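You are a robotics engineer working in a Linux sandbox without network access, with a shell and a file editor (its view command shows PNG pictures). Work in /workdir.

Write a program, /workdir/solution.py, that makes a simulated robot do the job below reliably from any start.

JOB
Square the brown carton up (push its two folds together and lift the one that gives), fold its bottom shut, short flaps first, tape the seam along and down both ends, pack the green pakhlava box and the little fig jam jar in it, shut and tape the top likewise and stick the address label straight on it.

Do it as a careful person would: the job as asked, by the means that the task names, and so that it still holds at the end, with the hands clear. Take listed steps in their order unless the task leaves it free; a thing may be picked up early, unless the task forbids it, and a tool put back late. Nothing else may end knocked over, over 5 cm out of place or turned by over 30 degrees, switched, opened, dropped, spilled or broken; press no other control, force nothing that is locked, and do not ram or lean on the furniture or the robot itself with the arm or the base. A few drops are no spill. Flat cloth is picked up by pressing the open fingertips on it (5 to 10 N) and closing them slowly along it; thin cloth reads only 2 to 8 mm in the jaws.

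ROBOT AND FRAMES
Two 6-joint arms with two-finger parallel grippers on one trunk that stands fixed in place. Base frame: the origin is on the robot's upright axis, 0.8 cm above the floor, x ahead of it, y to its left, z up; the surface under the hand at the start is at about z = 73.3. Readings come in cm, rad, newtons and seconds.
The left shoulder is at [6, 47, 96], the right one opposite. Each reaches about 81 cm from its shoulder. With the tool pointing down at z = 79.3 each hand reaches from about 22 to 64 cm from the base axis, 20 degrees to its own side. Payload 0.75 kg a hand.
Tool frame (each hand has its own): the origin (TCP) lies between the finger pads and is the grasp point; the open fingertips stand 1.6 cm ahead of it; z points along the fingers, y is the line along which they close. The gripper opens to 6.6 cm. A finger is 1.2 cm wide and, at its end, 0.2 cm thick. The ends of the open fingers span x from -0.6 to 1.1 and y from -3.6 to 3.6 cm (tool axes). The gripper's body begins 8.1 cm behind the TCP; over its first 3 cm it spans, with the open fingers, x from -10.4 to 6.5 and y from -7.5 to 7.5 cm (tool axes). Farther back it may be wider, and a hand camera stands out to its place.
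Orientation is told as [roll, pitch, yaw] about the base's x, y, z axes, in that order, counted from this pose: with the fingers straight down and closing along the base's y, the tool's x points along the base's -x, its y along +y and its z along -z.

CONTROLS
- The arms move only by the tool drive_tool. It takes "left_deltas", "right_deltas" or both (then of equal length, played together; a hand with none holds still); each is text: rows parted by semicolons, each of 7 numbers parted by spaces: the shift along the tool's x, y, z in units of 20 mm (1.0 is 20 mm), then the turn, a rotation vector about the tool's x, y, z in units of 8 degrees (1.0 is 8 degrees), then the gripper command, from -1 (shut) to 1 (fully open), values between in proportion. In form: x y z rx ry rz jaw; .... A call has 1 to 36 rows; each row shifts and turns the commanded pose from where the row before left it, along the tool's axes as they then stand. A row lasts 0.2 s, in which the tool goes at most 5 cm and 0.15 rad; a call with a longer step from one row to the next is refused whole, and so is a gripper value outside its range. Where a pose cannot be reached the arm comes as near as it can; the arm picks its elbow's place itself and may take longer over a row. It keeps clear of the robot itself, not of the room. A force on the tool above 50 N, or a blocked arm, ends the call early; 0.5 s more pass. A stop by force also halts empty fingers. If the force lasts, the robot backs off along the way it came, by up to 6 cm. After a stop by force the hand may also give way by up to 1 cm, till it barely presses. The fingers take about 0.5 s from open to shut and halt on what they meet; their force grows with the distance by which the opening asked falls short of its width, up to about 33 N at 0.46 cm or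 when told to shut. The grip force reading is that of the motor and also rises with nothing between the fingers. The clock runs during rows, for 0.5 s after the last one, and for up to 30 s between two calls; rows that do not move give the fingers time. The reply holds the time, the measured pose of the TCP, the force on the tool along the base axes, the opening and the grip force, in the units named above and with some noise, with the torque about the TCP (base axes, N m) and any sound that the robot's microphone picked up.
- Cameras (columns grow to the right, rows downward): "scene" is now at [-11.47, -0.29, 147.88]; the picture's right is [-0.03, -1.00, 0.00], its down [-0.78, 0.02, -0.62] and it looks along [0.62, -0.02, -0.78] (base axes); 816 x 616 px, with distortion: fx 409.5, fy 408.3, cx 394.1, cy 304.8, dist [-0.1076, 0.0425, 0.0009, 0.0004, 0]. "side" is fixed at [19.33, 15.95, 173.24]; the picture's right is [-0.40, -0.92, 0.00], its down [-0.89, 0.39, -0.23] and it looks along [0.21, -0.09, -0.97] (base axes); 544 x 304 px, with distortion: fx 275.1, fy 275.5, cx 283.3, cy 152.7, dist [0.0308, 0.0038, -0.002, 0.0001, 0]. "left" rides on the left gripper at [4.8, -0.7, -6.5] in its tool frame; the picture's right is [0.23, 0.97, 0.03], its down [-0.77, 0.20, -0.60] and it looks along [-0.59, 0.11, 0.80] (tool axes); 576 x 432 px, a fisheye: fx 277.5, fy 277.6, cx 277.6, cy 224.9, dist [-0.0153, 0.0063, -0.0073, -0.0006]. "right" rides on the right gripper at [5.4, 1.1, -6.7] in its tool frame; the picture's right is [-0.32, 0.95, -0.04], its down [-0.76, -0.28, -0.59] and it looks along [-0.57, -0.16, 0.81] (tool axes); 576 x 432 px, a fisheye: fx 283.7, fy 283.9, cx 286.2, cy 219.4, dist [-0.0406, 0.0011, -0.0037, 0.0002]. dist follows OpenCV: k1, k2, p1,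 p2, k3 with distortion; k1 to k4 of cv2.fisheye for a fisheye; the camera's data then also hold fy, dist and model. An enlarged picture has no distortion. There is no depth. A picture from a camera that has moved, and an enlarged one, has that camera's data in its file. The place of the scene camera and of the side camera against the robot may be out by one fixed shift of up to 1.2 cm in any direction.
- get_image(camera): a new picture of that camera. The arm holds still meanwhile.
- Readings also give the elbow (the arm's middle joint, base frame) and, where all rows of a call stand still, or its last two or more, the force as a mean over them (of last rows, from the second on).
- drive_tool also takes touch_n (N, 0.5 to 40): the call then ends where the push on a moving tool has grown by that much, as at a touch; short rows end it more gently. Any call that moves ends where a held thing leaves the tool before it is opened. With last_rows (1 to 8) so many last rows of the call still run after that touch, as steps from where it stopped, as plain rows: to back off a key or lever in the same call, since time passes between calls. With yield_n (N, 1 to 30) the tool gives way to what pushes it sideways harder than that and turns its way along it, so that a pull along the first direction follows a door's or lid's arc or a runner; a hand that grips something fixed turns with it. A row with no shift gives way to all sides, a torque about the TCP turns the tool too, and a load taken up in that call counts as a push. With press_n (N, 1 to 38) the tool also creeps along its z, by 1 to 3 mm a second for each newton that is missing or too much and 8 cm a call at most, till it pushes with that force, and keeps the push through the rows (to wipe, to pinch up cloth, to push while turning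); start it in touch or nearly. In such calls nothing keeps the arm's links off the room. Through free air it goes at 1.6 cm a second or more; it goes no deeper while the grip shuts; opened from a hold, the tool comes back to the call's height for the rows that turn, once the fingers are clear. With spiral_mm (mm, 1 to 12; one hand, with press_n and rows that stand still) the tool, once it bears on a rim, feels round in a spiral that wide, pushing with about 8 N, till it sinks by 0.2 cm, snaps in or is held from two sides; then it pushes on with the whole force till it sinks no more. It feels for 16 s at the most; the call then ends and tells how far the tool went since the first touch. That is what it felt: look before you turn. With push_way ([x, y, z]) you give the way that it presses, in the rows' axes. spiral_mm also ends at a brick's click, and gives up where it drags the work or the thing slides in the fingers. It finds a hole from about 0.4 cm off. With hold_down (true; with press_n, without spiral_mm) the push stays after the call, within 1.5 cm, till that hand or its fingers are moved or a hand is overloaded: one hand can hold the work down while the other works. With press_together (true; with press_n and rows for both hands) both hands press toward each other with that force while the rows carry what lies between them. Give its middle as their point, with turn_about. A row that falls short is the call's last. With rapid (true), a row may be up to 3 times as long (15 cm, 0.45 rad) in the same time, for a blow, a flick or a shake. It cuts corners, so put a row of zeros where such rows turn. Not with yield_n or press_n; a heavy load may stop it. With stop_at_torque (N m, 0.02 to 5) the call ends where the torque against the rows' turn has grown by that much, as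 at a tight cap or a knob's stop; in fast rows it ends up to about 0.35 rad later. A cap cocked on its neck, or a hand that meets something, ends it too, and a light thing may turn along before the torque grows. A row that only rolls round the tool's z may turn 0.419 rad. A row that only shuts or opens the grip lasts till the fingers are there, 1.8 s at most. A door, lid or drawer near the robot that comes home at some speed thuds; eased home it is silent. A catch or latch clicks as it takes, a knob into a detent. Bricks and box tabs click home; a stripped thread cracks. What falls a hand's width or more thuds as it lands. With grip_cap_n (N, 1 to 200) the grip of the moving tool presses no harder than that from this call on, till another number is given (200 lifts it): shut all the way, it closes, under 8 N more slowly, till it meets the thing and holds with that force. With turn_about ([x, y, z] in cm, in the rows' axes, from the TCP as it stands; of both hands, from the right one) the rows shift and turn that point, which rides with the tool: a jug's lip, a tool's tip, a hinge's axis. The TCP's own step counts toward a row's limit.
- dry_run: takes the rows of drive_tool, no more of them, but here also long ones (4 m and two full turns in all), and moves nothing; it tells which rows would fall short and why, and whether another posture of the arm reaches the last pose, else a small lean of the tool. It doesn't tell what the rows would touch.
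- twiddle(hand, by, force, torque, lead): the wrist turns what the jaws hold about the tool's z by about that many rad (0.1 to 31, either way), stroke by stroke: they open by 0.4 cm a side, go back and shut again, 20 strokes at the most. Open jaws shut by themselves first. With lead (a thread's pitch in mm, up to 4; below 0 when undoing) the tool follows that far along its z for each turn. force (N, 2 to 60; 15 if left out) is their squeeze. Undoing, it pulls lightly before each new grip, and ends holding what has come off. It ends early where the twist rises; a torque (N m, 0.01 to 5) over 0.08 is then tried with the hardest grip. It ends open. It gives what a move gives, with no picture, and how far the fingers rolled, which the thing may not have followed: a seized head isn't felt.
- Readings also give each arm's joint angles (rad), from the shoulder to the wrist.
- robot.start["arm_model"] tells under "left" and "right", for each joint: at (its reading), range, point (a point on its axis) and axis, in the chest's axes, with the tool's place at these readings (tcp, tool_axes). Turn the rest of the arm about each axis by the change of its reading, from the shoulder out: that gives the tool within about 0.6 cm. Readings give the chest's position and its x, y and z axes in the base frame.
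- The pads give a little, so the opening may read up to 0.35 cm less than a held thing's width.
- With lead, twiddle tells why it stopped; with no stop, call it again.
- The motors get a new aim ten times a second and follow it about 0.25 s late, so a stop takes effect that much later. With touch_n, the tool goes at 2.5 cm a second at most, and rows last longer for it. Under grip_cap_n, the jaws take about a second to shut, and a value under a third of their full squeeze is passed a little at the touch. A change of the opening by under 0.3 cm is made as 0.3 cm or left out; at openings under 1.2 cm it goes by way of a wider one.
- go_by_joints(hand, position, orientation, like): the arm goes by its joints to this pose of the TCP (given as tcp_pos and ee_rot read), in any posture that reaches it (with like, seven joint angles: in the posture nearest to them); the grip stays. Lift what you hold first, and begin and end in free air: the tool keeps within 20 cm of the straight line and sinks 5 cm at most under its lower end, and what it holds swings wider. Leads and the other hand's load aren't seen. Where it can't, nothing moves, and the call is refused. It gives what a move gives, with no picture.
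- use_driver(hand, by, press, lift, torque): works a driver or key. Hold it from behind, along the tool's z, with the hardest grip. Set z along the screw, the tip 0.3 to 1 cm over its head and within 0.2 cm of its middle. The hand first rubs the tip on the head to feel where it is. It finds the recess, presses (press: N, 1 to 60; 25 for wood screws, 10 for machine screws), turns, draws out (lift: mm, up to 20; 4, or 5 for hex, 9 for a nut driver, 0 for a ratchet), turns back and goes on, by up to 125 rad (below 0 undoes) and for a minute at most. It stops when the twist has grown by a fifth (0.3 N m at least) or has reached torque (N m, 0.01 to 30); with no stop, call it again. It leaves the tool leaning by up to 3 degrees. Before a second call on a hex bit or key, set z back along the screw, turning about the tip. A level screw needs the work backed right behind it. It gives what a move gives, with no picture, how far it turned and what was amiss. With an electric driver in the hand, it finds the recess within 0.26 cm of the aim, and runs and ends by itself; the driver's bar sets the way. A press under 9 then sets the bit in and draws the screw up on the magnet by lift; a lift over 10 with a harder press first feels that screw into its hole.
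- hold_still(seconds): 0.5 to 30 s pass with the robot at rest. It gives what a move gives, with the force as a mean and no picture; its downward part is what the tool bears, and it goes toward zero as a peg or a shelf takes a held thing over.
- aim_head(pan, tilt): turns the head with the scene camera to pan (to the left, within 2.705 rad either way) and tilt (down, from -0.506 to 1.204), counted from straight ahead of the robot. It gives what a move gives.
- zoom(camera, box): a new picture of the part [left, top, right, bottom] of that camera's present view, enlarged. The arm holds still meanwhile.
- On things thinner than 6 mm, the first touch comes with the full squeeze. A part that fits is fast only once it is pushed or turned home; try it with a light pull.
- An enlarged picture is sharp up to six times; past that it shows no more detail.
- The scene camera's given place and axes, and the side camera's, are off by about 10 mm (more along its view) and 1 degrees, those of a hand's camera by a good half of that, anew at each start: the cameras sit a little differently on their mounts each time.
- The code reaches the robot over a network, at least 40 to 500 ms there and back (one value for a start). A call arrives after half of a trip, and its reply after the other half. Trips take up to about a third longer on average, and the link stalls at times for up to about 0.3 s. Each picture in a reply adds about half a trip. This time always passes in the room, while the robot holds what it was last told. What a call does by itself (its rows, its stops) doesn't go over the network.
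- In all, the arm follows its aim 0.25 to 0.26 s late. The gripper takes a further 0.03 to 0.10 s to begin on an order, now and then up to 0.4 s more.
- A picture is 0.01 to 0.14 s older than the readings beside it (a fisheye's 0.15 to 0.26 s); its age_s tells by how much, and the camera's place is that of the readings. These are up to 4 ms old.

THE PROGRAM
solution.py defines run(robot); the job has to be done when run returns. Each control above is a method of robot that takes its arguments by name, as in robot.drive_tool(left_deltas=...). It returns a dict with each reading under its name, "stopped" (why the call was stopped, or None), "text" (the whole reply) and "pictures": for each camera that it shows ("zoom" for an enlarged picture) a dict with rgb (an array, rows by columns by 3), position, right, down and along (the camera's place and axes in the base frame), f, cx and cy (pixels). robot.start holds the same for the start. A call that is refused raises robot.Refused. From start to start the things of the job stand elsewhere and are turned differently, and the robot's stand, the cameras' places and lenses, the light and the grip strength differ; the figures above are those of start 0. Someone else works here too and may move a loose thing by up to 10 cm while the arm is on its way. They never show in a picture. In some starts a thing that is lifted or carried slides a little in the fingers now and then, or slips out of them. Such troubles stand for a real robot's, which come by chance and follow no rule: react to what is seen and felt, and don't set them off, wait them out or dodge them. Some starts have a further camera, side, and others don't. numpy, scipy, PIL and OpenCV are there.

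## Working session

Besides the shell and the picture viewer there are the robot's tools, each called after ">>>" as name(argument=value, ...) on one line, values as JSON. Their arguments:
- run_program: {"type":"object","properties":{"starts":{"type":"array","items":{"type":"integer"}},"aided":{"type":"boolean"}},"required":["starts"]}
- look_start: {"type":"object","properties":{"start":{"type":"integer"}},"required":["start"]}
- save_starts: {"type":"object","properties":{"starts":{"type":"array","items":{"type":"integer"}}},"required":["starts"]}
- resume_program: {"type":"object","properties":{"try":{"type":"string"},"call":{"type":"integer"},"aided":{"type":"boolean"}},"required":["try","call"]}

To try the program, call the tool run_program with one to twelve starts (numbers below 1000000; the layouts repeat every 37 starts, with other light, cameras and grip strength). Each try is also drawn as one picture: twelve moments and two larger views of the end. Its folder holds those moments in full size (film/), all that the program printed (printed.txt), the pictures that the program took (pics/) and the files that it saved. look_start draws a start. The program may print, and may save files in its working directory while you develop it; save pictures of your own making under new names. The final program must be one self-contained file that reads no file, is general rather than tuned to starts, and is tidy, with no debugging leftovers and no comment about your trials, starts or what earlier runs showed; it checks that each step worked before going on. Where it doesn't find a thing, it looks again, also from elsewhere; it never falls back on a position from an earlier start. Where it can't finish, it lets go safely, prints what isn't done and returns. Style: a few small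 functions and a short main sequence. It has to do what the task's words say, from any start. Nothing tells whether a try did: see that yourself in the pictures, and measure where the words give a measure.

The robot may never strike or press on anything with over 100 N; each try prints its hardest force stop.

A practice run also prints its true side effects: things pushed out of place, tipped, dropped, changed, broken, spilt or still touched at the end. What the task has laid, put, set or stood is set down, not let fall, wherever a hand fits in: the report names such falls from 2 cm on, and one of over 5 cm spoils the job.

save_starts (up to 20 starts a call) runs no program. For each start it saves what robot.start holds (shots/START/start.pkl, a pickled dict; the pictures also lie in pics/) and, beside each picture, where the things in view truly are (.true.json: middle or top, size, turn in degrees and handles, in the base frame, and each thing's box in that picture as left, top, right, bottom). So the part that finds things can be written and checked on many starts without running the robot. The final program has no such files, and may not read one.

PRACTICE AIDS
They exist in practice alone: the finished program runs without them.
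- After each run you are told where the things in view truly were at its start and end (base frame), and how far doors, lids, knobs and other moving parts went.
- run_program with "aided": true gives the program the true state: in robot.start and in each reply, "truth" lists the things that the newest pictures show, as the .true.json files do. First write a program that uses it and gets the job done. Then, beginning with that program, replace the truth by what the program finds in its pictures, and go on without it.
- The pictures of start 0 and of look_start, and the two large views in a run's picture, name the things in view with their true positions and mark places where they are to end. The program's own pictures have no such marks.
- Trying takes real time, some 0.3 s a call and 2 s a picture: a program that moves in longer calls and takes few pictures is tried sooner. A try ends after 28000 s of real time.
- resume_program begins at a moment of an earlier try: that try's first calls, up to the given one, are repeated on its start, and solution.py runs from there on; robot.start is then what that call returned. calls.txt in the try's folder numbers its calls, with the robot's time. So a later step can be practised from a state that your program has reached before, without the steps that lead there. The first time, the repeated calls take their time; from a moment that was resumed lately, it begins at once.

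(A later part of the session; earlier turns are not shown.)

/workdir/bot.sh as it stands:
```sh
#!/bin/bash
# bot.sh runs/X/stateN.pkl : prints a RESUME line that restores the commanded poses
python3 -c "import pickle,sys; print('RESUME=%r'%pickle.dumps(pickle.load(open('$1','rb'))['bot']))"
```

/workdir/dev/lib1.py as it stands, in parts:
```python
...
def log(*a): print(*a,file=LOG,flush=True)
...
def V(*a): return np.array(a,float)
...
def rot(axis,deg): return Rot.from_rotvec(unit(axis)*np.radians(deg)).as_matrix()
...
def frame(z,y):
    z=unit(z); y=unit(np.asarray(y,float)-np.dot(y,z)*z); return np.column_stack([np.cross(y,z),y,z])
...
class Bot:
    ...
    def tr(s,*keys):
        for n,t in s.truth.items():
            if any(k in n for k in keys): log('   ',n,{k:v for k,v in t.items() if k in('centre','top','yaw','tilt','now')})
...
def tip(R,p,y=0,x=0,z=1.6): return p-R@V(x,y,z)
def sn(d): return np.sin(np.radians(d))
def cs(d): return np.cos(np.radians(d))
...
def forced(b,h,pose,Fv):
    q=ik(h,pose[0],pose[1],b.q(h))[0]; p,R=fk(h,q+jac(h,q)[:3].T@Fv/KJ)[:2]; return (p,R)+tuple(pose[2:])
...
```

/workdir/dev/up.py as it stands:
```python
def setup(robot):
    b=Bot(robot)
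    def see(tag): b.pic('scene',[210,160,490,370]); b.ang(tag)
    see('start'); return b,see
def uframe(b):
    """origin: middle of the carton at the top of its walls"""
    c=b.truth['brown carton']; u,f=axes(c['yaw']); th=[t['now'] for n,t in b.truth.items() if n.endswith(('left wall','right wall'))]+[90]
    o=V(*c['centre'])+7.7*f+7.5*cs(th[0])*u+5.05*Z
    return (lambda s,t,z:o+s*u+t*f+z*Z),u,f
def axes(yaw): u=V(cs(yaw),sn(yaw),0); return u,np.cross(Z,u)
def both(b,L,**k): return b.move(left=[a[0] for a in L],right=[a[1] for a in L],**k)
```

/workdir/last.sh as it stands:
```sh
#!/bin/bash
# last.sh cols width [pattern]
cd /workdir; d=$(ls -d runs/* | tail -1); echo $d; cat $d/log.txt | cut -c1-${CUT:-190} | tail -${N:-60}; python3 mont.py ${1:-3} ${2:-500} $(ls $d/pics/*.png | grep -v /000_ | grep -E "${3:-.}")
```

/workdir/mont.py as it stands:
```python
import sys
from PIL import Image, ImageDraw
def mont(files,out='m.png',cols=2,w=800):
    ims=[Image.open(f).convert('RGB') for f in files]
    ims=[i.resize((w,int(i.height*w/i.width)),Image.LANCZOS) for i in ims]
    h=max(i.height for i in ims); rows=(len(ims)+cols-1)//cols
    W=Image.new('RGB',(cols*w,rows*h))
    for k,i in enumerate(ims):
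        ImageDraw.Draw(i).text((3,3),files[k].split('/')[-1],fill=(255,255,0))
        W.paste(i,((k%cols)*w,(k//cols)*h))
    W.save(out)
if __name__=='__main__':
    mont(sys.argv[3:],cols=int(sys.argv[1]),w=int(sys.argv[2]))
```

```bash
cd /workdir && N=60 CUT=160 ./last.sh 5 300
```

```text
runs/046_start3
  1 TRUTH start 31.7,-12.7,86.8 -60.0 90 bb=90 bf=90 bl=89 br=89 tb=1 tf=0 tl=1 wb=92 wl=87 wr=87
2  l p 25.9,1.7,84.8 e -0.0,0.1,-0.0 F -0,7,2 w 0.0
2  r p 41.5,-25.6,84.8 e -0.0,-0.3,-0.1 F 2,0,3 w 0.0
3  l p 30.1,0.3,88.3 e 0.0,0.7,-1.2 F -5,4,-7 w 0.0
3  r p 41.8,-21.9,88.7 e 2.0,-2.6,-0.1 F 4,-9,-5 w 0.0
  4 TRUTH half 30.5,-13.4,86.8 -60.0 90 bb=90 bf=90 bl=89 br=89 tb=1 tf=1 tl=1 wb=92 wl=87 wr=87
5  l p 32.3,1.0,92.1 e 0.1,0.5,-1.0 F -5,9,-6 w 0.0
5  r p 44.2,-21.1,92.3 e 2.2,-2.9,-0.2 F 5,-10,-6 w 0.0
  6 TRUTH top 31.1,-13.9,87.1 -60.0 90 bb=90 bf=90 bl=89 br=89 tb=1 tf=1 tl=1 wb=92 wl=87 wr=87
7  l p 32.7,1.1,88.1 e 0.4,0.7,-0.5 F -4,9,5 w 0.0
7  r p 44.5,-21.2,87.9 e 2.5,-3.0,0.1 F 7,-11,3 w 0.0
  8 TRUTH down 31.1,-13.7,87.8 -61.0 90 bb=90 bf=90 bl=89 br=89 tb=0 tf=0 tl=1 wb=92 wl=87 wr=87
9  l p 30.8,3.3,87.3 e 0.1,0.1,-0.2 F 4,-9,-5 w 0.0
9  r p 46.3,-23.9,87.5 e 0.0,-0.2,0.0 F -9,-1,2 w 0.0
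  10 TRUTH released 30.9,-13.1,86.8 -61.0 90 bb=90 bf=90 bl=89 br=89 tb=0 tf=0 tl=1 wb=92 wl=87 wr=87
    brown carton left wall {'centre': [32.3, 0.2, 86.8], 'now': 87.5}
    brown carton right wall {'centre': [43.3, -19.4, 86.8], 'now': 87.5}
    brown carton back wall {'centre': [44.6, -6.1, 86.8], 'now': 92.5}
11  l p 29.9,2.8,79.1 e -0.1,0.1,0.0 F -2,5,4 w 0.0
11  r p 45.4,-24.3,79.1 e -0.1,-0.2,-0.0 F 0,-0,4 w 0.0
12  l p 31.8,0.1,83.2 e 0.2,0.3,-0.5 F 3,-5,-8 w 0.0
12  r p 41.5,-19.4,82.3 e 0.4,-0.6,-0.3 F 8,1,-8 w 0.0
  13 TRUTH half 30.6,-12.3,94.9 -64.0 91 bb=90 bf=90 bl=89 br=89 tb=0 tf=0 tl=10 tr=10 wb=92 wl=87 wr=87
14  l p 31.5,0.1,86.3 e 0.0,0.2,-0.5 F 2,-6,-8 w 0.0
14  r p 41.4,-19.4,85.8 e 0.3,-0.6,-0.2 F 9,1,-6 w 0.0
  15 TRUTH top 30.4,-12.2,98.3 -63.0 92 bb=90 bf=90 bl=89 br=89 tb=0 tf=0 tl=10 tr=10 wb=92 wl=87 wr=87
16  l p 31.5,0.2,84.2 e -0.1,0.4,-0.4 F -3,7,3 w 0.0
16  r p 41.2,-19.6,83.5 e 0.1,-0.7,-0.3 F -3,-3,2 w 0.0
  17 TRUTH down 30.6,-12.2,96.2 -64.0 93 bb=90 bf=90 bl=89 br=89 tb=0 tf=0 tl=9 tr=9 wb=92 wl=87 wr=87
18  l p 29.9,2.8,83.3 e 0.1,0.1,-0.2 F 3,-7,-7 w 0.0
18  r p 45.3,-24.3,83.5 e -0.0,-0.1,0.0 F -7,-1,3 w 0.0
  19 TRUTH released 34.5,-13.2,86.8 -49.0 90 bb=90 bf=90 bl=89 br=89 tb=1 tf=0 tl=1 tr=1 wb=92 wl=87 wr=87
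20  l p 28.0,5.8,98.4 e -0.0,0.1,-0.2 F 1,-0,-5 w 0.0
20  r p 47.1,-27.3,98.5 e 0.1,-0.0,-0.1 F 1,1,-4 w 0.0
  21 TRUTH clear 34.5,-13.2,86.8 -49.0 90 bb=90 bf=90 bl=89 br=89 tb=1 tf=0 tl=1 tr=1 wb=92 wl=87 wr=87
    brown carton left wall {'centre': [33.1, 0.1, 86.8], 'now': 87.6}
    brown carton right wall {'centre': [47.8, -16.7, 86.8], 'now': 87.6}
    brown carton back wall {'centre': [46.4, -3.5, 86.8], 'now': 92.4}
```

View /workdir/m.png

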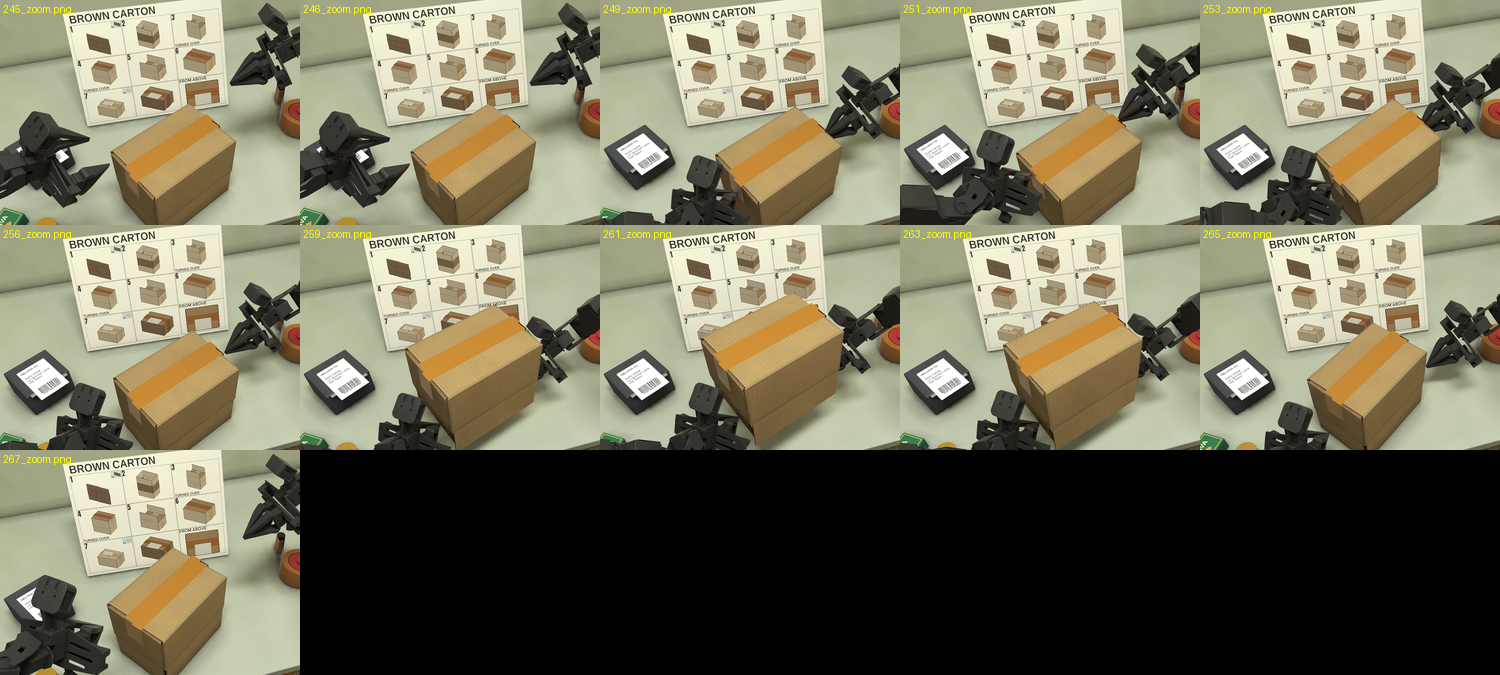

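```bash
cd /workdir
cat > dev/e27.py <<'EOF'
def hold(b,c,yaw,n,gap,az,el,w,roll):
    u,f=axes(yaw); out=[]
    for h,k in(('left',1),('right',-1)):
        a=k*u*cs(az)+f*sn(az); R=frame(a*cs(el)-Z*sn(el),np.cross(Z,a))@rot(Z,roll*k)
        out.append(forced(b,h,(tip(R,c-k*(11.5+gap)*u,x=-.5),R,w),k*u*n))
    return out
def run(robot):
    b,see=setup(robot)
    def walls(): log('   walls',[t['centre'] for n,t in sorted(b.truth.items()) if n.endswith(('left wall','right wall'))])
    for n,az,el,w,roll in((10,0,20,0,0),(10,0,35,0,0),(10,8,20,0,0),(10,-8,20,0,0),(10,0,20,3,0),(10,20,20,0,0),(10,0,8,0,0),(20,20,32,0,0)):
        P,u,f=uframe(b); c=P(0,0,-5); yaw=b.truth['brown carton']['yaw']; H=lambda c,n,g=0:hold(b,c,yaw,n,g,az,el,w,roll)
        both(b,[H(c,0,2)],v=10)
        both(b,[H(c,n),H(c+3*Z,n)],v=4); see('lift %s'%((n,az,el,w),)); walls()
        both(b,[H(c,n),H(c,0,2)],v=5); see('down')
EOF
cat dev/lib1.py dev/up.py dev/e27.py > solution.py; ./bot.sh runs/046_start3/state21.pkl >> solution.py; python3 dev/fake.py 3 runs/046_start3/state21.pkl; tail -1 runs/046_start3/calls.txt
```

```text
UNREACHABLE  right 0 [ 50.47 -19.84  86.93] [ 0.23  1.14  0.75  1.06  1.89 -2.06] -0.010274975666804131
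FAKE FAILED SystemError('reach') [(184, 'run'), (172, 'both'), (74, 'move')]
214 337.7 s zoom
```

```bash
cd /workdir && cat dev/lib1.py dev/up.py dev/e27.py > solution.py; ./bot.sh runs/045_start3/state13.pkl >> solution.py; python3 dev/fake.py 3 runs/045_start3/state13.pkl
```

```text
fake ok
```

>>> resume_program(try="045_start3", call=193, aided=true)

```text
start 3: the program ran to its end; ended at 372 s after 41 calls; force stops 0; side effects: none; picture: runs/047_start3/film.png
truly, at the start (base frame, cm): brown carton middle [39.1, -11.7, 74.3], turned -72.0 degrees; green pakhlava box middle [34.1, 31.5, 75.9], turned -30.0 degrees; brown carton inside top [34.8, -13.1, 82.0], turned -72.0 degrees; little fig jam jar middle [32.5, 20.8, 76.7], turned -97.0 degrees; address label middle [51.8, 21.5, 81.7], turned -56.0 degrees; brown carton left bottom flap middle [29.9, -10.9, 75.0], turned to 0.0 degrees (shut 90.0, open 0.0); brown carton left wall middle [38.0, -8.4, 75.0], turned to 2.0 degrees (shut 90.0, open 0.0); brown carton front bottom flap middle [30.6, -14.4, 74.3], turned to 0.0 degrees (shut 90.0, open 0.0); brown carton left top flap middle [46.1, -5.8, 75.0], turned to 0.0 degrees (shut 90.0, open 0.0); brown carton front top flap middle [47.5, -9.0, 74.3], turned to 0.0 degrees (shut 90.0, open 0.0); brown carton back bottom flap middle [35.2, -28.7, 75.2], turned to 0.0 degrees (shut 90.0, open 0.0); brown carton back wall middle [43.6, -26.0, 75.2], turned to 178.0 degrees (shut 90.0, open 0.0); label feeder middle [54.0, 22.9, 77.9], turned -56.0 degrees; brown carton back top flap middle [52.1, -23.3, 75.2], turned to 0.0 degrees (shut 90.0, open 0.0)
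truly, at the end (base frame, cm): brown carton middle [29.3, -8.5, 86.8], turned -59.0 degrees; green pakhlava box middle [34.1, 31.5, 75.9], turned -30.0 degrees; brown carton inside top [35.9, -4.5, 91.3], turned -59.0 degrees; little fig jam jar middle [32.5, 20.8, 76.7], turned -97.0 degrees; address label middle [51.8, 21.5, 81.7], turned -56.0 degrees; brown carton left wall middle [30.2, 4.8, 86.8], turned to 87.5 degrees (shut 90.0, open 0.0); brown carton right wall middle [41.8, -14.4, 86.8], turned to 87.5 degrees (shut 90.0, open 0.0); brown carton left bottom flap middle [32.1, 1.4, 91.5], turned to 89.8 degrees (shut 90.0, open 0.0); brown carton left top flap middle [30.3, 4.7, 78.3], turned to 1.1 degrees (shut 90.0, open 0.0); brown carton right bottom flap middle [40.0, -11.0, 91.5], turned to 89.8 degrees (shut 90.0, open 0.0); brown carton right top flap middle [41.8, -14.4, 78.3], turned to 0.0 degrees (shut 90.0, open 0.0); brown carton front bottom flap middle [32.6, -6.5, 91.9], turned to 90.1 degrees (shut 90.0, open 0.0); brown carton back bottom flap middle [39.5, -3.1, 91.9], turned to 90.1 degrees (shut 90.0, open 0.0); brown carton back wall middle [42.8, -1.1, 86.8], turned to 92.5 degrees (shut 90.0, open 0.0); brown carton front top flap middle [29.3, -8.5, 77.9], turned to 0.2 degrees (shut 90.0, open 0.0); brown carton back top flap middle [42.7, -1.2, 77.9], turned to 1.4 degrees (shut 90.0, open 0.0)
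truly, parts that move: brown carton left bottom flap turns from 90 (shut) to 0 (open) degrees: 0 at the start, 0 to 89.9 on the way, 89.8 at the end; brown carton left wall turns from 90 (shut) to 0 (open) degrees: 2 at the start, 2 to 87.6 on the way, 87.5 at the end; brown carton front bottom flap turns from 90 (shut) to 0 (open) degrees: 0 at the start, 0 to 90.2 on the way, 90.1 at the end; brown carton left top flap turns from 90 (shut) to 0 (open) degrees: 0 at the start, 0 to 1.1 on the way, 1.1 at the end; brown carton front top flap turns from 90 (shut) to 0 (open) degrees: 0 at the start, 0 to 0.6 on the way, 0.2 at the end; brown carton back bottom flap turns from 90 (shut) to 0 (open) degrees: 0 at the start, 0 to 90.2 on the way, 90.1 at the end; brown carton back wall turns from 90 (shut) to 0 (open) degrees: 178 at the start, 92.4 to 178 on the way, 92.5 at the end; brown carton back top flap turns from 90 (shut) to 0 (open) degrees: 0 at the start, 0 to 1.5 on the way, 1.4 at the end
```

```bash
cd /workdir && N=100 CUT=100 ./last.sh 5 300 | grep -B2 -A1 -E 'TRUTH lift|UNREACH|TEXT' | grep -v '^--'
```

```text
3  l p 32.1,2.3,89.8 e -0.1,0.5,-1.0 F -4,4,-7 w 0.0
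3  r p 44.4,-20.0,89.9 e 1.3,-2.0,-0.1 F 14,-4,-4 w 0.0
  4 TRUTH lift (10, 0, 20, 0) 31.6,-12.4,86.8 -60.0 90 bb=90 bf=90 bl=89 br=89 tb=1 tf=0 tl=1 wb=92 
   walls [[32.8, 0.8, 86.8], [44.0, -18.5, 86.8]]
8  l p 32.0,2.6,90.4 e -0.1,0.6,-1.0 F -4,7,-7 w 0.0
8  r p 44.3,-19.6,90.3 e 1.6,-2.2,-0.3 F 4,-7,-5 w 0.0
  9 TRUTH lift (10, 0, 35, 0) 31.4,-12.1,86.8 -59.0 90 bb=90 bf=90 bl=89 br=89 tb=1 tf=0 tl=1 wb=92 
   walls [[32.5, 1.1, 86.8], [43.9, -18.1, 86.8]]
13  l p 31.4,3.0,89.9 e -0.0,0.5,-0.9 F -3,6,-8 w 0.0
13  r p 43.7,-19.2,89.8 e 1.3,-2.1,-0.3 F 8,-6,-6 w 0.0
  14 TRUTH lift (10, 8, 20, 0) 31.0,-11.6,86.8 -60.0 90 bb=90 bf=90 bl=89 br=89 tb=1 tf=0 tl=1 wb=92
   walls [[32.2, 1.7, 86.8], [43.5, -17.6, 86.8]]
18  l p 31.5,3.7,89.9 e -0.2,0.4,-0.9 F -2,4,-7 w 0.0
18  r p 43.9,-18.5,89.7 e 1.4,-2.1,-0.3 F 12,-4,-5 w 0.0
  19 TRUTH lift (10, -8, 20, 0) 30.7,-11.2,86.8 -59.0 90 bb=90 bf=90 bl=89 br=89 tb=1 tf=0 tl=1 wb=9
   walls [[31.8, 2.0, 86.8], [43.2, -17.2, 86.8]]
23  l p 30.5,3.8,89.9 e -0.4,0.3,-1.0 F -3,4,-8 w 2.98
23  r p 43.4,-18.2,89.7 e 1.4,-2.1,-0.3 F 9,-6,-5 w 3.0
  24 TRUTH lift (10, 0, 20, 3) 30.9,-11.1,86.8 -55.0 90 bb=90 bf=90 bl=89 br=89 tb=1 tf=0 tl=1 wb=92
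   walls [[31.1, 2.3, 86.8], [43.8, -16.2, 86.8]]
28  l p 29.6,3.8,89.9 e -0.2,0.4,-0.7 F -4,2,-7 w 0.0
28  r p 43.5,-17.3,89.9 e 1.7,-2.1,-0.2 F 13,-5,-5 w 0.0
  29 TRUTH lift (10, 20, 20, 0) 30.6,-10.5,86.8 -55.0 90 bb=90 bf=90 bl=89 br=89 tb=1 tf=0 tl=1 wb=9
   walls [[30.7, 2.8, 86.8], [43.4, -15.6, 86.8]]
33  l p 29.8,4.9,89.4 e -0.2,0.4,-0.9 F -2,2,-9 w 0.0
33  r p 43.5,-16.4,89.4 e 1.5,-1.9,-0.2 F 15,-4,-7 w 0.0
  34 TRUTH lift (10, 0, 8, 0) 30.3,-9.8,89.6 -56.0 90 bb=90 bf=90 bl=89 br=89 tb=1 tf=0 tl=1 wb=92 w
   walls [[30.6, 3.5, 89.3], [43.1, -15.1, 89.9]]
38  l p 29.9,5.4,90.0 e 0.1,1.3,-1.6 F -8,14,-8 w 0.0
38  r p 42.2,-16.4,90.5 e 4.3,-4.4,-0.2 F 11,-15,-6 w 0.0
  39 TRUTH lift (20, 20, 32, 0) 29.8,-8.5,89.4 -60.0 90 bb=90 bf=90 bl=89 br=89 tb=1 tf=0 tl=1 wb=92
   walls [[31.0, 4.7, 89.2], [42.1, -14.7, 89.5]]
```

```bash
cd /workdir && cut -c1-150 runs/023_start3/log.txt | tail -22; python3 - <<'EOF'
import json
t=json.load(open('/workdir/shots/3/pics/000_scene.true.json'))
print([ (k,v) for k,v in t.items() if k!='things']); print(t['things'][0])
EOF
```

```text
left_wrist_torque: [0.13, 0.04, 0.11]
left_gripper_width: 0.0
left_grasp_force: 25.1
left_joint angles: [0.651, 0.483, 0.0, 2.258, -0.819, -0.894, 0.325]
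left_elbow: [21.3, 35.3, 11
4  r p 45.2,-27.4,94.9 e 0.4,0.0,-0.1 F 10,2,-2 w 6.04
5 jump r p 44.3,-22.7,85.7 e -0.0,0.1,-0.3 F 1,2,3 w 6.04
   q [ 0.12  0.71  1.78 -1.78 -1.41  0.39] [ 0.13  0.72  1.78 -1.78 -1.4   0.38]
85.1
  6 TRUTH near 39.9,-6.3,74.3 -75.0 0 bb=0 bf=0 bl=74 br=50 tf=1 wb=92 wl=87 wr=87
7  l p 35.9,6.2,81.8 e 0.0,1.0,-1.0 F -7,11,5 w 0.0
7  r p 42.2,-18.3,81.5 e 0.6,-1.4,-0.6 F -1,-8,3 w 6.44
  8 TRUTH held 39.5,-5.5,74.4 -74.0 0 bb=0 bf=0 bl=52 br=50 tf=1 wb=93 wl=86 wr=86
9  l p 36.9,5.7,90.3 e 0.3,1.1,-1.2 F -8,12,3 w 0.0
9  r p 41.4,-19.4,90.0 e 0.5,-1.4,-0.8 F -5,-9,3 w 6.44
  10 TRUTH turned 31.7,-8.4,89.2 -72.0 90 bb=-4 bf=-4 bl=51 br=50 tf=1 wb=96 wl=83 wr=83
11  l p 36.9,5.7,85.5 e 0.3,1.1,-1.0 F -6,10,4 w 0.0
11  r p 41.8,-19.4,85.9 e 0.9,-1.4,0.1 F -4,-9,8 w 6.52
  12 TRUTH down 31.9,-8.3,86.8 -72.0 90 bb=-4 bf=-4 bl=51 br=50 tb=2 tf=0 wb=96 wl=83 wr=83
13  l p 36.9,10.0,85.5 e -0.1,0.2,-1.4 F 6,-4,-6 w 0.0
13  r p 42.6,-23.8,85.7 e -0.3,0.1,-1.1 F -0,0,-1 w 6.44
  14 TRUTH released 31.9,-8.3,86.8 -72.0 90 bb=-3 bf=-4 bl=51 br=50 tb=1 tf=0 wb=96 wl=83 wr=83
[('time_s', 0.0)]
{'name': 'brown carton', 'centre': [39.1, -11.7, 74.3], 'size': [22.0, 10.1, 0.4], 'yaw': -72.0, 'tilt': 0, 'foot_top_z': [74.2, 74.5]}
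```

```bash
cd /workdir
cat > dev/e27.py <<'EOF'
def hold(b,c,yaw,n,gap,az,el,w,roll,edge):
    u,f=axes(yaw); out=[]
    for h,k in(('left',1),('right',-1)):
        a=k*u*cs(az)+f*sn(az); R=frame(a*cs(el)-Z*sn(el),np.cross(Z,a))@rot(Z,roll*k)
        out.append(forced(b,h,(tip(R,c-k*(11.5+gap)*u,y=k*w/2*edge),R,w),k*u*n))
    return out
def run(robot):
    b,see=setup(robot)
    def walls(): log('   walls',[t['centre'] for n,t in sorted(b.truth.items()) if n.endswith(('left wall','right wall'))])
    for a in((10,0,8,0,0,0),(7,0,8,0,0,0),(10,0,14,0,0,0),(10,0,20,0,-90,0),(10,20,8,0,0,0),(13,0,20,0,0,0),(16,0,20,0,0,0),(10,22,22,6.6,-45,1),(7,22,22,6.6,-45,1)):
        n=a[0]; P,u,f=uframe(b); c=P(0,-5.5*a[-1],-7); yaw=b.truth['brown carton']['yaw']; H=lambda c,n,g=0:hold(b,c,yaw,n,g,*a[1:])
        both(b,[H(c,0,4.5 if a[-1] else 2)],v=10)
        both(b,[H(c,n),H(c+2.5*Z,n)],v=4); see('lift %s'%(a,)); walls()
        both(b,[H(c,n),H(c,0,3)],v=5); see('down')
EOF
cat dev/lib1.py dev/up.py dev/e27.py > solution.py; ./bot.sh runs/045_start3/state13.pkl >> solution.py; python3 dev/fake.py 3 runs/045_start3/state13.pkl; python3 - <<'EOF'
import os; os.chdir('/tmp/fake')
exec(open('/workdir/solution.py').read())
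u,f=X,Y
for k in(1,-1):
    a=k*u*cs(22)+f*sn(22); R=frame(a*cs(22)-Z*sn(22),np.cross(Z,a))@rot(Z,-45*k); print(R[:,1]*k)
EOF
```

```text
fake ok
[-0.51  0.56 -0.66]
[ 0.51  0.56 -0.66]
```

>>> resume_program(try="045_start3", call=193, aided=true)

```text
start 3: the program ran to its end; ended at 381 s after 46 calls; force stops 0; side effects: the hand isn't clear of pc carton; picture: runs/048_start3/film.png
truly, at the start (base frame, cm): brown carton middle [39.1, -11.7, 74.3], turned -72.0 degrees; green pakhlava box middle [34.1, 31.5, 75.9], turned -30.0 degrees; brown carton inside top [34.8, -13.1, 82.0], turned -72.0 degrees; little fig jam jar middle [32.5, 20.8, 76.7], turned -97.0 degrees; address label middle [51.8, 21.5, 81.7], turned -56.0 degrees; brown carton left bottom flap middle [29.9, -10.9, 75.0], turned to 0.0 degrees (shut 90.0, open 0.0); brown carton left wall middle [38.0, -8.4, 75.0], turned to 2.0 degrees (shut 90.0, open 0.0); brown carton front bottom flap middle [30.6, -14.4, 74.3], turned to 0.0 degrees (shut 90.0, open 0.0); brown carton left top flap middle [46.1, -5.8, 75.0], turned to 0.0 degrees (shut 90.0, open 0.0); brown carton front top flap middle [47.5, -9.0, 74.3], turned to 0.0 degrees (shut 90.0, open 0.0); brown carton back bottom flap middle [35.2, -28.7, 75.2], turned to 0.0 degrees (shut 90.0, open 0.0); brown carton back wall middle [43.6, -26.0, 75.2], turned to 178.0 degrees (shut 90.0, open 0.0); label feeder middle [54.0, 22.9, 77.9], turned -56.0 degrees; brown carton back top flap middle [52.1, -23.3, 75.2], turned to 0.0 degrees (shut 90.0, open 0.0)
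truly, at the end (base frame, cm): brown carton middle [29.4, -8.1, 86.8], turned -62.0 degrees; green pakhlava box middle [34.1, 31.5, 75.9], turned -30.0 degrees; brown carton inside top [36.2, -4.5, 91.3], turned -62.0 degrees; little fig jam jar middle [32.5, 20.8, 76.7], turned -97.0 degrees; address label middle [51.8, 21.5, 81.7], turned -56.0 degrees; brown carton left wall middle [31.1, 5.1, 86.8], turned to 87.5 degrees (shut 90.0, open 0.0); brown carton right wall middle [41.6, -14.6, 86.8], turned to 87.5 degrees (shut 90.0, open 0.0); brown carton left bottom flap middle [32.7, 1.7, 91.5], turned to 89.8 degrees (shut 90.0, open 0.0); brown carton right bottom flap middle [39.9, -11.2, 91.5], turned to 89.8 degrees (shut 90.0, open 0.0); brown carton left top flap middle [31.1, 5.1, 78.3], turned to 1.1 degrees (shut 90.0, open 0.0); brown carton right top flap middle [41.6, -14.6, 78.3], turned to 0.0 degrees (shut 90.0, open 0.0); brown carton front bottom flap middle [32.8, -6.3, 91.9], turned to 90.1 degrees (shut 90.0, open 0.0); brown carton front top flap middle [29.4, -8.1, 77.9], turned to 0.7 degrees (shut 90.0, open 0.0); brown carton back bottom flap middle [39.9, -3.2, 91.9], turned to 90.1 degrees (shut 90.0, open 0.0); brown carton back wall middle [43.2, -1.4, 86.8], turned to 92.5 degrees (shut 90.0, open 0.0); brown carton back top flap middle [43.2, -1.5, 77.9], turned to 1.4 degrees (shut 90.0, open 0.0)
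truly, parts that move: brown carton left bottom flap turns from 90 (shut) to 0 (open) degrees: 0 at the start, 0 to 89.9 on the way, 89.8 at the end; brown carton left wall turns from 90 (shut) to 0 (open) degrees: 2 at the start, 2 to 87.6 on the way, 87.5 at the end; brown carton front bottom flap turns from 90 (shut) to 0 (open) degrees: 0 at the start, 0 to 90.2 on the way, 90.1 at the end; brown carton left top flap turns from 90 (shut) to 0 (open) degrees: 0 at the start, 0 to 1.1 on the way, 1.1 at the end; brown carton front top flap turns from 90 (shut) to 0 (open) degrees: 0 at the start, 0 to 0.7 on the way, 0.7 at the end; brown carton back bottom flap turns from 90 (shut) to 0 (open) degrees: 0 at the start, 0 to 90.2 on the way, 90.1 at the end; brown carton back wall turns from 90 (shut) to 0 (open) degrees: 178 at the start, 92.4 to 178 on the way, 92.5 at the end; brown carton back top flap turns from 90 (shut) to 0 (open) degrees: 0 at the start, 0 to 1.5 on the way, 1.4 at the end
```

```bash
cd /workdir && N=120 CUT=100 ./last.sh 5 300 | grep -B2 -A1 -E 'TRUTH lift|UNREACH|TEXT' | grep -v '^--'
```

```text
3  l p 32.2,2.2,87.3 e 0.0,0.4,-0.9 F -1,1,-10 w 0.0
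3  r p 44.5,-20.0,87.5 e 1.5,-2.1,-0.1 F 14,-5,-6 w 0.0
  4 TRUTH lift (10, 0, 8, 0, 0, 0) 31.7,-12.5,89.0 -60.0 90 bb=90 bf=90 bl=89 br=89 tb=1 tf=0 tl=1 w
   walls [[32.9, 0.8, 88.7], [44.2, -18.5, 89.3]]
8  l p 31.8,2.8,87.4 e -0.0,0.2,-0.7 F 2,-2,-10 w 0.0
8  r p 44.2,-19.5,87.3 e 0.8,-1.4,-0.2 F 12,-2,-7 w 0.0
  9 TRUTH lift (7, 0, 8, 0, 0, 0) 31.3,-11.9,89.0 -60.0 90 bb=90 bf=90 bl=89 br=89 tb=1 tf=0 tl=1 wb
   walls [[32.6, 1.4, 88.8], [43.7, -18.0, 89.2]]
13  l p 31.9,3.1,87.7 e 0.0,0.4,-0.9 F -0,3,-10 w 0.0
13  r p 44.1,-19.2,87.5 e 1.5,-2.3,-0.3 F 13,-6,-7 w 0.0
  14 TRUTH lift (10, 0, 14, 0, 0, 0) 31.4,-11.6,89.0 -60.0 90 bb=90 bf=90 bl=89 br=89 tb=1 tf=0 tl=1
   walls [[32.6, 1.7, 88.8], [43.8, -17.7, 89.1]]
18  l p 31.8,3.8,87.8 e -0.1,0.5,-1.0 F -2,4,-8 w 0.0
18  r p 43.6,-18.7,87.9 e 1.6,-2.3,-0.1 F 13,-6,-5 w 0.0
  19 TRUTH lift (10, 0, 20, 0, -90, 0) 31.0,-11.3,86.8 -59.0 90 bb=90 bf=90 bl=89 br=89 tb=1 tf=0 tl
   walls [[31.9, 2.0, 86.8], [43.5, -17.1, 86.8]]
23  l p 30.7,3.8,87.3 e 0.3,0.6,-0.9 F -2,1,-10 w 0.0
23  r p 43.1,-18.1,87.3 e 1.6,-2.1,-0.3 F 6,-7,-6 w 0.0
  24 TRUTH lift (10, 20, 8, 0, 0, 0) 30.7,-10.3,89.0 -60.0 90 bb=90 bf=90 bl=89 br=89 tb=1 tf=0 tl=1
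   walls [[31.9, 3.0, 88.7], [43.1, -16.3, 89.2]]
28  l p 30.9,4.8,88.0 e 0.0,0.7,-1.1 F -3,6,-9 w 0.0
28  r p 43.3,-17.4,87.8 e 2.5,-3.0,-0.2 F 16,-9,-6 w 0.0
  29 TRUTH lift (13, 0, 20, 0, 0, 0) 30.3,-10.0,86.8 -59.0 90 bb=90 bf=90 bl=89 br=89 tb=1 tf=0 tl=1
   walls [[31.4, 3.3, 86.8], [42.8, -16.0, 86.8]]
33  l p 30.7,5.6,87.9 e 0.1,1.0,-1.4 F -5,10,-8 w 0.0
33  r p 42.8,-16.7,87.7 e 3.1,-3.7,-0.4 F 17,-11,-6 w 0.0
  34 TRUTH lift (16, 0, 20, 0, 0, 0) 29.9,-9.2,86.8 -60.0 90 bb=90 bf=90 bl=89 br=89 tb=1 tf=0 tl=1 
   walls [[31.2, 4.1, 86.8], [42.3, -15.3, 86.8]]
38  l p 24.4,0.9,89.9 e -0.1,0.4,-0.8 F -4,4,-8 w 6.59
38  r p 34.4,-18.4,90.0 e 1.3,-1.4,-0.4 F 6,-6,-6 w 6.59
  39 TRUTH lift (10, 22, 22, 6.6, -45, 1) 29.8,-8.2,89.2 -62.0 99 bb=90 bf=90 bl=89 br=89 tb=1 tf=0 
   walls [[31.3, 5.0, 87.9], [41.9, -14.7, 88.1]]
43  l p 24.5,1.5,89.8 e 0.2,0.5,-0.7 F -1,4,-8 w 6.59
43  r p 33.8,-18.2,90.0 e 0.7,-0.8,-0.3 F 5,-3,-6 w 6.59
  44 TRUTH lift (7, 22, 22, 6.6, -45, 1) 29.8,-7.8,88.9 -62.0 98 bb=90 bf=90 bl=89 br=89 tb=0 tf=0 t
   walls [[31.5, 5.4, 87.8], [41.8, -14.4, 87.8]]
```

```bash
cd /workdir
cat > dev/e26.py <<'EOF'
def hold(b,c,yaw,n,gap=0,roll=35,az=15,el=9):
    u,f=axes(yaw); out=[]
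    for h,k in(('left',1),('right',-1)):
        a=k*u*cs(az)+f*sn(az); R=frame(a*cs(el)-Z*sn(el),np.cross(Z,a))@rot(Z,roll*k)
        out.append(forced(b,h,(tip(R,c-k*(11.4+gap)*u),R,0),k*u*n))
    return out
def tumble(b,see,c,yaw,zt,d,c1,N=10):
    hp=c[2]-zt; top=V(*c1,zt+np.hypot(d,hp)+1.2)
    both(b,[hold(b,c,yaw,0,2.5)],v=10)
    H=lambda a:hold(b,V(*(c[:2]+(c1-c[:2])*a/90),zt+d*sn(a)+hp*cs(a)+1.5*sn(min(90,2*a))),yaw,N,0,35-a)
    both(b,[hold(b,c,yaw,0,.3)]+[H(a) for a in range(0,46,15)],v=5); see('half')
    both(b,[H(a) for a in range(60,91,15)],v=5); see('top')
    both(b,[hold(b,V(*c1,zt+d),yaw,N,0,-55)],v=4); see('down')
    both(b,[hold(b,V(*c1,zt+d),yaw,0,2.5,-55)],v=6); see('released')
def run(robot):
    b,see=setup(robot); P,u,f=uframe(b); yaw=-60; zt=74.2
    tumble(b,see,P(0,-5,-7.4),yaw,zt,12.9,V(39,-10))
    b.tr('wall')
    tumble(b,see,V(39,-10,zt+7)-.7*f,yaw,zt,8.65,V(40,-9))
    both(b,[hold(b,V(40,-9,zt+24),yaw,0,6,0,20,30)],v=10); see('clear'); b.tr('wall')
EOF
cat dev/lib1.py dev/up.py dev/e26.py > solution.py; ./bot.sh runs/045_start3/state13.pkl >> solution.py; python3 dev/fake.py 3 runs/045_start3/state13.pkl
```

```text
UNREACHABLE  right 0 [ 42.94 -25.03  87.97] [ 0.07  0.64  1.87  1.36  1.45 -2.98] -0.018702085514147093
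FAKE FAILED SystemError('reach') [(189, 'run'), (181, 'tumble'), (172, 'both'), (74, 'move')]
```

```bash
cd /workdir && sed -i 's/roll=35/roll=20/; s/35-a/20-a/; s/,-55)/,-70)/' dev/e26.py && cat dev/lib1.py dev/up.py dev/e26.py > solution.py; ./bot.sh runs/045_start3/state13.pkl >> solution.py; python3 dev/fake.py 3 runs/045_start3/state13.pkl
```

```text
UNREACHABLE  right 0 [ 41.19 -24.55  84.7 ] [ 0.08  0.76  1.84  1.34  1.53 -2.96] -0.00039117666391952355
FAKE FAILED SystemError('reach') [(189, 'run'), (183, 'tumble'), (172, 'both'), (74, 'move')]
```

```bash
cd /workdir && sed -i 's/roll=20/roll=15/; s/20-a/15-a/; s/,-70)/,-75)/' dev/e26.py && cat dev/lib1.py dev/up.py dev/e26.py > solution.py; ./bot.sh runs/045_start3/state13.pkl >> solution.py; python3 dev/fake.py 3 runs/045_start3/state13.pkl
```

```text
fake ok
```

>>> resume_program(try="045_start3", call=193, aided=true)

```text
start 3: the program ran to its end; ended at 332 s after 21 calls; force stops 0; side effects: none; picture: runs/049_start3/film.png
truly, at the start (base frame, cm): brown carton middle [39.1, -11.7, 74.3], turned -72.0 degrees; green pakhlava box middle [34.1, 31.5, 75.9], turned -30.0 degrees; brown carton inside top [34.8, -13.1, 82.0], turned -72.0 degrees; little fig jam jar middle [32.5, 20.8, 76.7], turned -97.0 degrees; address label middle [51.8, 21.5, 81.7], turned -56.0 degrees; brown carton left bottom flap middle [29.9, -10.9, 75.0], turned to 0.0 degrees (shut 90.0, open 0.0); brown carton left wall middle [38.0, -8.4, 75.0], turned to 2.0 degrees (shut 90.0, open 0.0); brown carton front bottom flap middle [30.6, -14.4, 74.3], turned to 0.0 degrees (shut 90.0, open 0.0); brown carton left top flap middle [46.1, -5.8, 75.0], turned to 0.0 degrees (shut 90.0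, open 0.0); brown carton front top flap middle [47.5, -9.0, 74.3], turned to 0.0 degrees (shut 90.0, open 0.0); brown carton back bottom flap middle [35.2, -28.7, 75.2], turned to 0.0 degrees (shut 90.0, open 0.0); brown carton back wall middle [43.6, -26.0, 75.2], turned to 178.0 degrees (shut 90.0, open 0.0); label feeder middle [54.0, 22.9, 77.9], turned -56.0 degrees; brown carton back top flap middle [52.1, -23.3, 75.2], turned to 0.0 degrees (shut 90.0, open 0.0)
truly, at the end (base frame, cm): brown carton middle [31.7, -12.7, 86.8], turned -60.0 degrees; green pakhlava box middle [34.1, 31.5, 75.9], turned -30.0 degrees; brown carton inside top [38.4, -8.8, 91.3], turned -60.0 degrees; little fig jam jar middle [32.5, 20.8, 76.7], turned -97.0 degrees; address label middle [51.8, 21.5, 81.7], turned -56.0 degrees; brown carton left wall middle [32.9, 0.5, 86.8], turned to 87.6 degrees (shut 90.0, open 0.0); brown carton left top flap middle [32.9, 0.5, 78.3], turned to 1.1 degrees (shut 90.0, open 0.0); brown carton right wall middle [44.2, -18.7, 86.8], turned to 87.6 degrees (shut 90.0, open 0.0); brown carton left bottom flap middle [34.7, -2.8, 91.5], turned to 89.9 degrees (shut 90.0, open 0.0); brown carton right top flap middle [44.2, -18.8, 78.3], turned to 0.0 degrees (shut 90.0, open 0.0); red tape gun middle [52.3, -50.6, 77.1], turned 37.0 degrees; brown carton right bottom flap middle [42.4, -15.4, 91.5], turned to 89.9 degrees (shut 90.0, open 0.0); brown carton front bottom flap middle [35.0, -10.8, 91.9], turned to 90.2 degrees (shut 90.0, open 0.0); brown carton front top flap middle [31.8, -12.7, 77.9], turned to 0.6 degrees (shut 90.0, open 0.0); brown carton back bottom flap middle [42.0, -7.4, 91.9], turned to 90.2 degrees (shut 90.0, open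 0.0); brown carton back wall middle [45.3, -5.5, 86.8], turned to 92.4 degrees (shut 90.0, open 0.0)
truly, parts that move: brown carton left bottom flap turns from 90 (shut) to 0 (open) degrees: 0 at the start, 0 to 89.9 on the way, 89.9 at the end; brown carton left wall turns from 90 (shut) to 0 (open) degrees: 2 at the start, 2 to 87.6 on the way, 87.6 at the end; brown carton front bottom flap turns from 90 (shut) to 0 (open) degrees: 0 at the start, 0 to 90.2 on the way, 90.2 at the end; brown carton left top flap turns from 90 (shut) to 0 (open) degrees: 0 at the start, 0 to 1.1 on the way, 1.1 at the end; brown carton front top flap turns from 90 (shut) to 0 (open) degrees: 0 at the start, 0 to 0.6 on the way, 0.6 at the end; brown carton back bottom flap turns from 90 (shut) to 0 (open) degrees: 0 at the start, 0 to 90.2 on the way, 90.2 at the end; brown carton back wall turns from 90 (shut) to 0 (open) degrees: 178 at the start, 92.4 to 178 on the way, 92.4 at the end; brown carton back top flap turns from 90 (shut) to 0 (open) degrees: 0 at the start, 0 to 1.5 on the way, 1.5 at the end
```

```bash
cd /workdir && N=60 CUT=160 ./last.sh 4 370
```

```text
runs/049_start3
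  1 TRUTH start 31.7,-12.7,86.8 -60.0 90 bb=90 bf=90 bl=89 br=89 tb=1 tf=0 tl=1 wb=92 wl=87 wr=87
2  l p 26.5,2.0,85.4 e 0.4,0.4,0.7 F -0,5,4 w 0.0
2  r p 41.4,-25.3,84.6 e -0.1,-0.2,-0.1 F -6,1,4 w 0.0
   TEXT ["left hand out of reach, approached as far as the arm can: row 9 (row 9: the arm would meet the robot's body; short by 1.0 cm and 0.017 rad)"]
3  l p 26.6,1.7,85.5 e -3.4,1.8,-7.4 F -3,4,5 w 0.0
3  r p 41.2,-24.7,84.7 e 0.4,-4.7,-7.7 F 6,1,-5 w 0.0
   TEXT ["left hand out of reach, approached as far as the arm can: row 1 (row 1: the arm would meet the robot's body; short by 0.5 cm and 0.0 rad)"]
  4 TRUTH half 31.7,-12.7,86.8 -60.0 90 bb=90 bf=90 bl=89 br=89 tb=1 tf=0 tl=1 wb=92 wl=87 wr=87
5  l p 30.8,3.2,84.1 e -1.5,2.6,-5.4 F -0,2,3 w 0.0
5  r p 45.6,-22.8,83.8 e 2.6,-3.9,-5.1 F -7,-1,4 w 0.0
  6 TRUTH top 31.7,-12.7,86.8 -60.0 90 bb=90 bf=90 bl=89 br=89 tb=1 tf=0 tl=1 wb=92 wl=87 wr=87
7  l p 31.6,3.8,83.2 e -0.7,3.3,-4.9 F -0,0,4 w 0.0
7  r p 46.7,-22.6,82.6 e 3.7,-3.6,-4.8 F -8,-0,4 w 0.0
  8 TRUTH down 31.7,-12.7,86.8 -60.0 90 bb=90 bf=90 bl=89 br=89 tb=1 tf=0 tl=1 wb=92 wl=87 wr=87
9  l p 30.1,6.7,82.8 e -0.8,3.6,-4.5 F 3,-5,-8 w 0.0
9  r p 49.7,-27.2,83.9 e 3.3,-3.6,-3.5 F -9,0,4 w 0.0
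  10 TRUTH released 31.7,-12.7,86.8 -60.0 90 bb=90 bf=90 bl=89 br=89 tb=1 tf=0 tl=1 wb=92 wl=87 wr=87
    brown carton left wall {'centre': [32.9, 0.5, 86.8], 'now': 87.6}
    brown carton right wall {'centre': [44.2, -18.7, 86.8], 'now': 87.6}
    brown carton back wall {'centre': [45.3, -5.5, 86.8], 'now': 92.4}
11  l p 31.3,7.8,81.6 e 1.0,5.0,0.1 F -1,-0,4 w 0.0
11  r p 51.3,-27.0,81.8 e 5.5,-3.1,0.4 F -7,-1,6 w 0.0
   TEXT ["left hand out of reach, approached as far as the arm can: row 6 (row 6: the arm would meet the robot's body; short by 0.4 cm and 0.105 rad)"]
12  l p 31.3,7.8,81.5 e -1.2,6.9,-6.2 F -2,4,5 w 0.0
12  r p 51.0,-26.1,81.7 e 7.8,-7.6,-5.3 F 9,0,-9 w 0.0
   TEXT ["left hand out of reach, approached as far as the arm can: row 1 (row 1: the arm would meet the robot's body; short by 0.6 cm and 0.0 rad)"]
  13 TRUTH half 31.7,-12.7,86.8 -60.0 90 bb=90 bf=90 bl=89 br=89 tb=1 tf=0 tl=1 wb=92 wl=87 wr=87
14  l p 31.7,8.0,81.4 e -1.5,6.6,-3.9 F -1,0,4 w 0.0
14  r p 52.2,-25.6,81.9 e 8.3,-7.9,-2.7 F -9,0,5 w 0.0
   TEXT ["left hand out of reach, approached as far as the arm can: row 4 (row 4: the arm would meet the robot's body; short by 1.1 cm and 0.07 rad)"]
  15 TRUTH top 31.7,-12.7,86.8 -60.0 90 bb=90 bf=90 bl=89 br=89 tb=1 tf=0 tl=1 wb=92 wl=87 wr=87
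16  l p 31.7,8.0,81.4 e -1.5,6.6,-2.4 F -1,-0,1 w 0.0
16  r p 52.7,-25.5,81.5 e 8.9,-7.7,-1.6 F -9,-1,5 w 0.0
   TEXT ["left hand out of reach, approached as far as the arm can: row 1 (row 1: the arm would meet the robot's body; short by 0.7 cm and 0.0 rad)"]
  17 TRUTH down 31.7,-12.7,86.8 -60.0 90 bb=90 bf=90 bl=89 br=89 tb=1 tf=0 tl=1 wb=92 wl=87 wr=87
18  l p 30.4,10.5,81.8 e -1.5,6.4,-1.3 F 2,-3,-8 w 0.0
18  r p 55.2,-30.5,83.1 e 7.8,-7.9,0.0 F -11,0,5 w 0.0
  19 TRUTH released 31.7,-12.7,86.8 -60.0 90 bb=90 bl=89 br=89 tb=1 tf=0 tl=1 wb=92 wl=87 wr=87
20  l p 26.3,8.8,84.7 e -4.0,1.8,-14.3 F -1,2,-6 w 0.0
20  r p 49.5,-33.6,86.4 e 0.6,-8.2,-12.6 F 8,-1,-6 w 0.0
   TEXT ["left hand out of reach, approached as far as the arm can: row 5 (row 5: the arm would meet the robot's body; short by 0.9 cm and 0.07 rad)"]
  21 TRUTH clear 31.7,-12.7,86.8 -60.0 90 bb=90 bf=90 bl=89 br=89 tf=0 tl=1 wb=92 wl=87 wr=87
    brown carton left wall {'centre': [32.9, 0.5, 86.8], 'now': 87.6}
    brown carton right wall {'centre': [44.2, -18.7, 86.8], 'now': 87.6}
    brown carton back wall {'centre': [45.3, -5.5, 86.8], 'now': 92.4}
```

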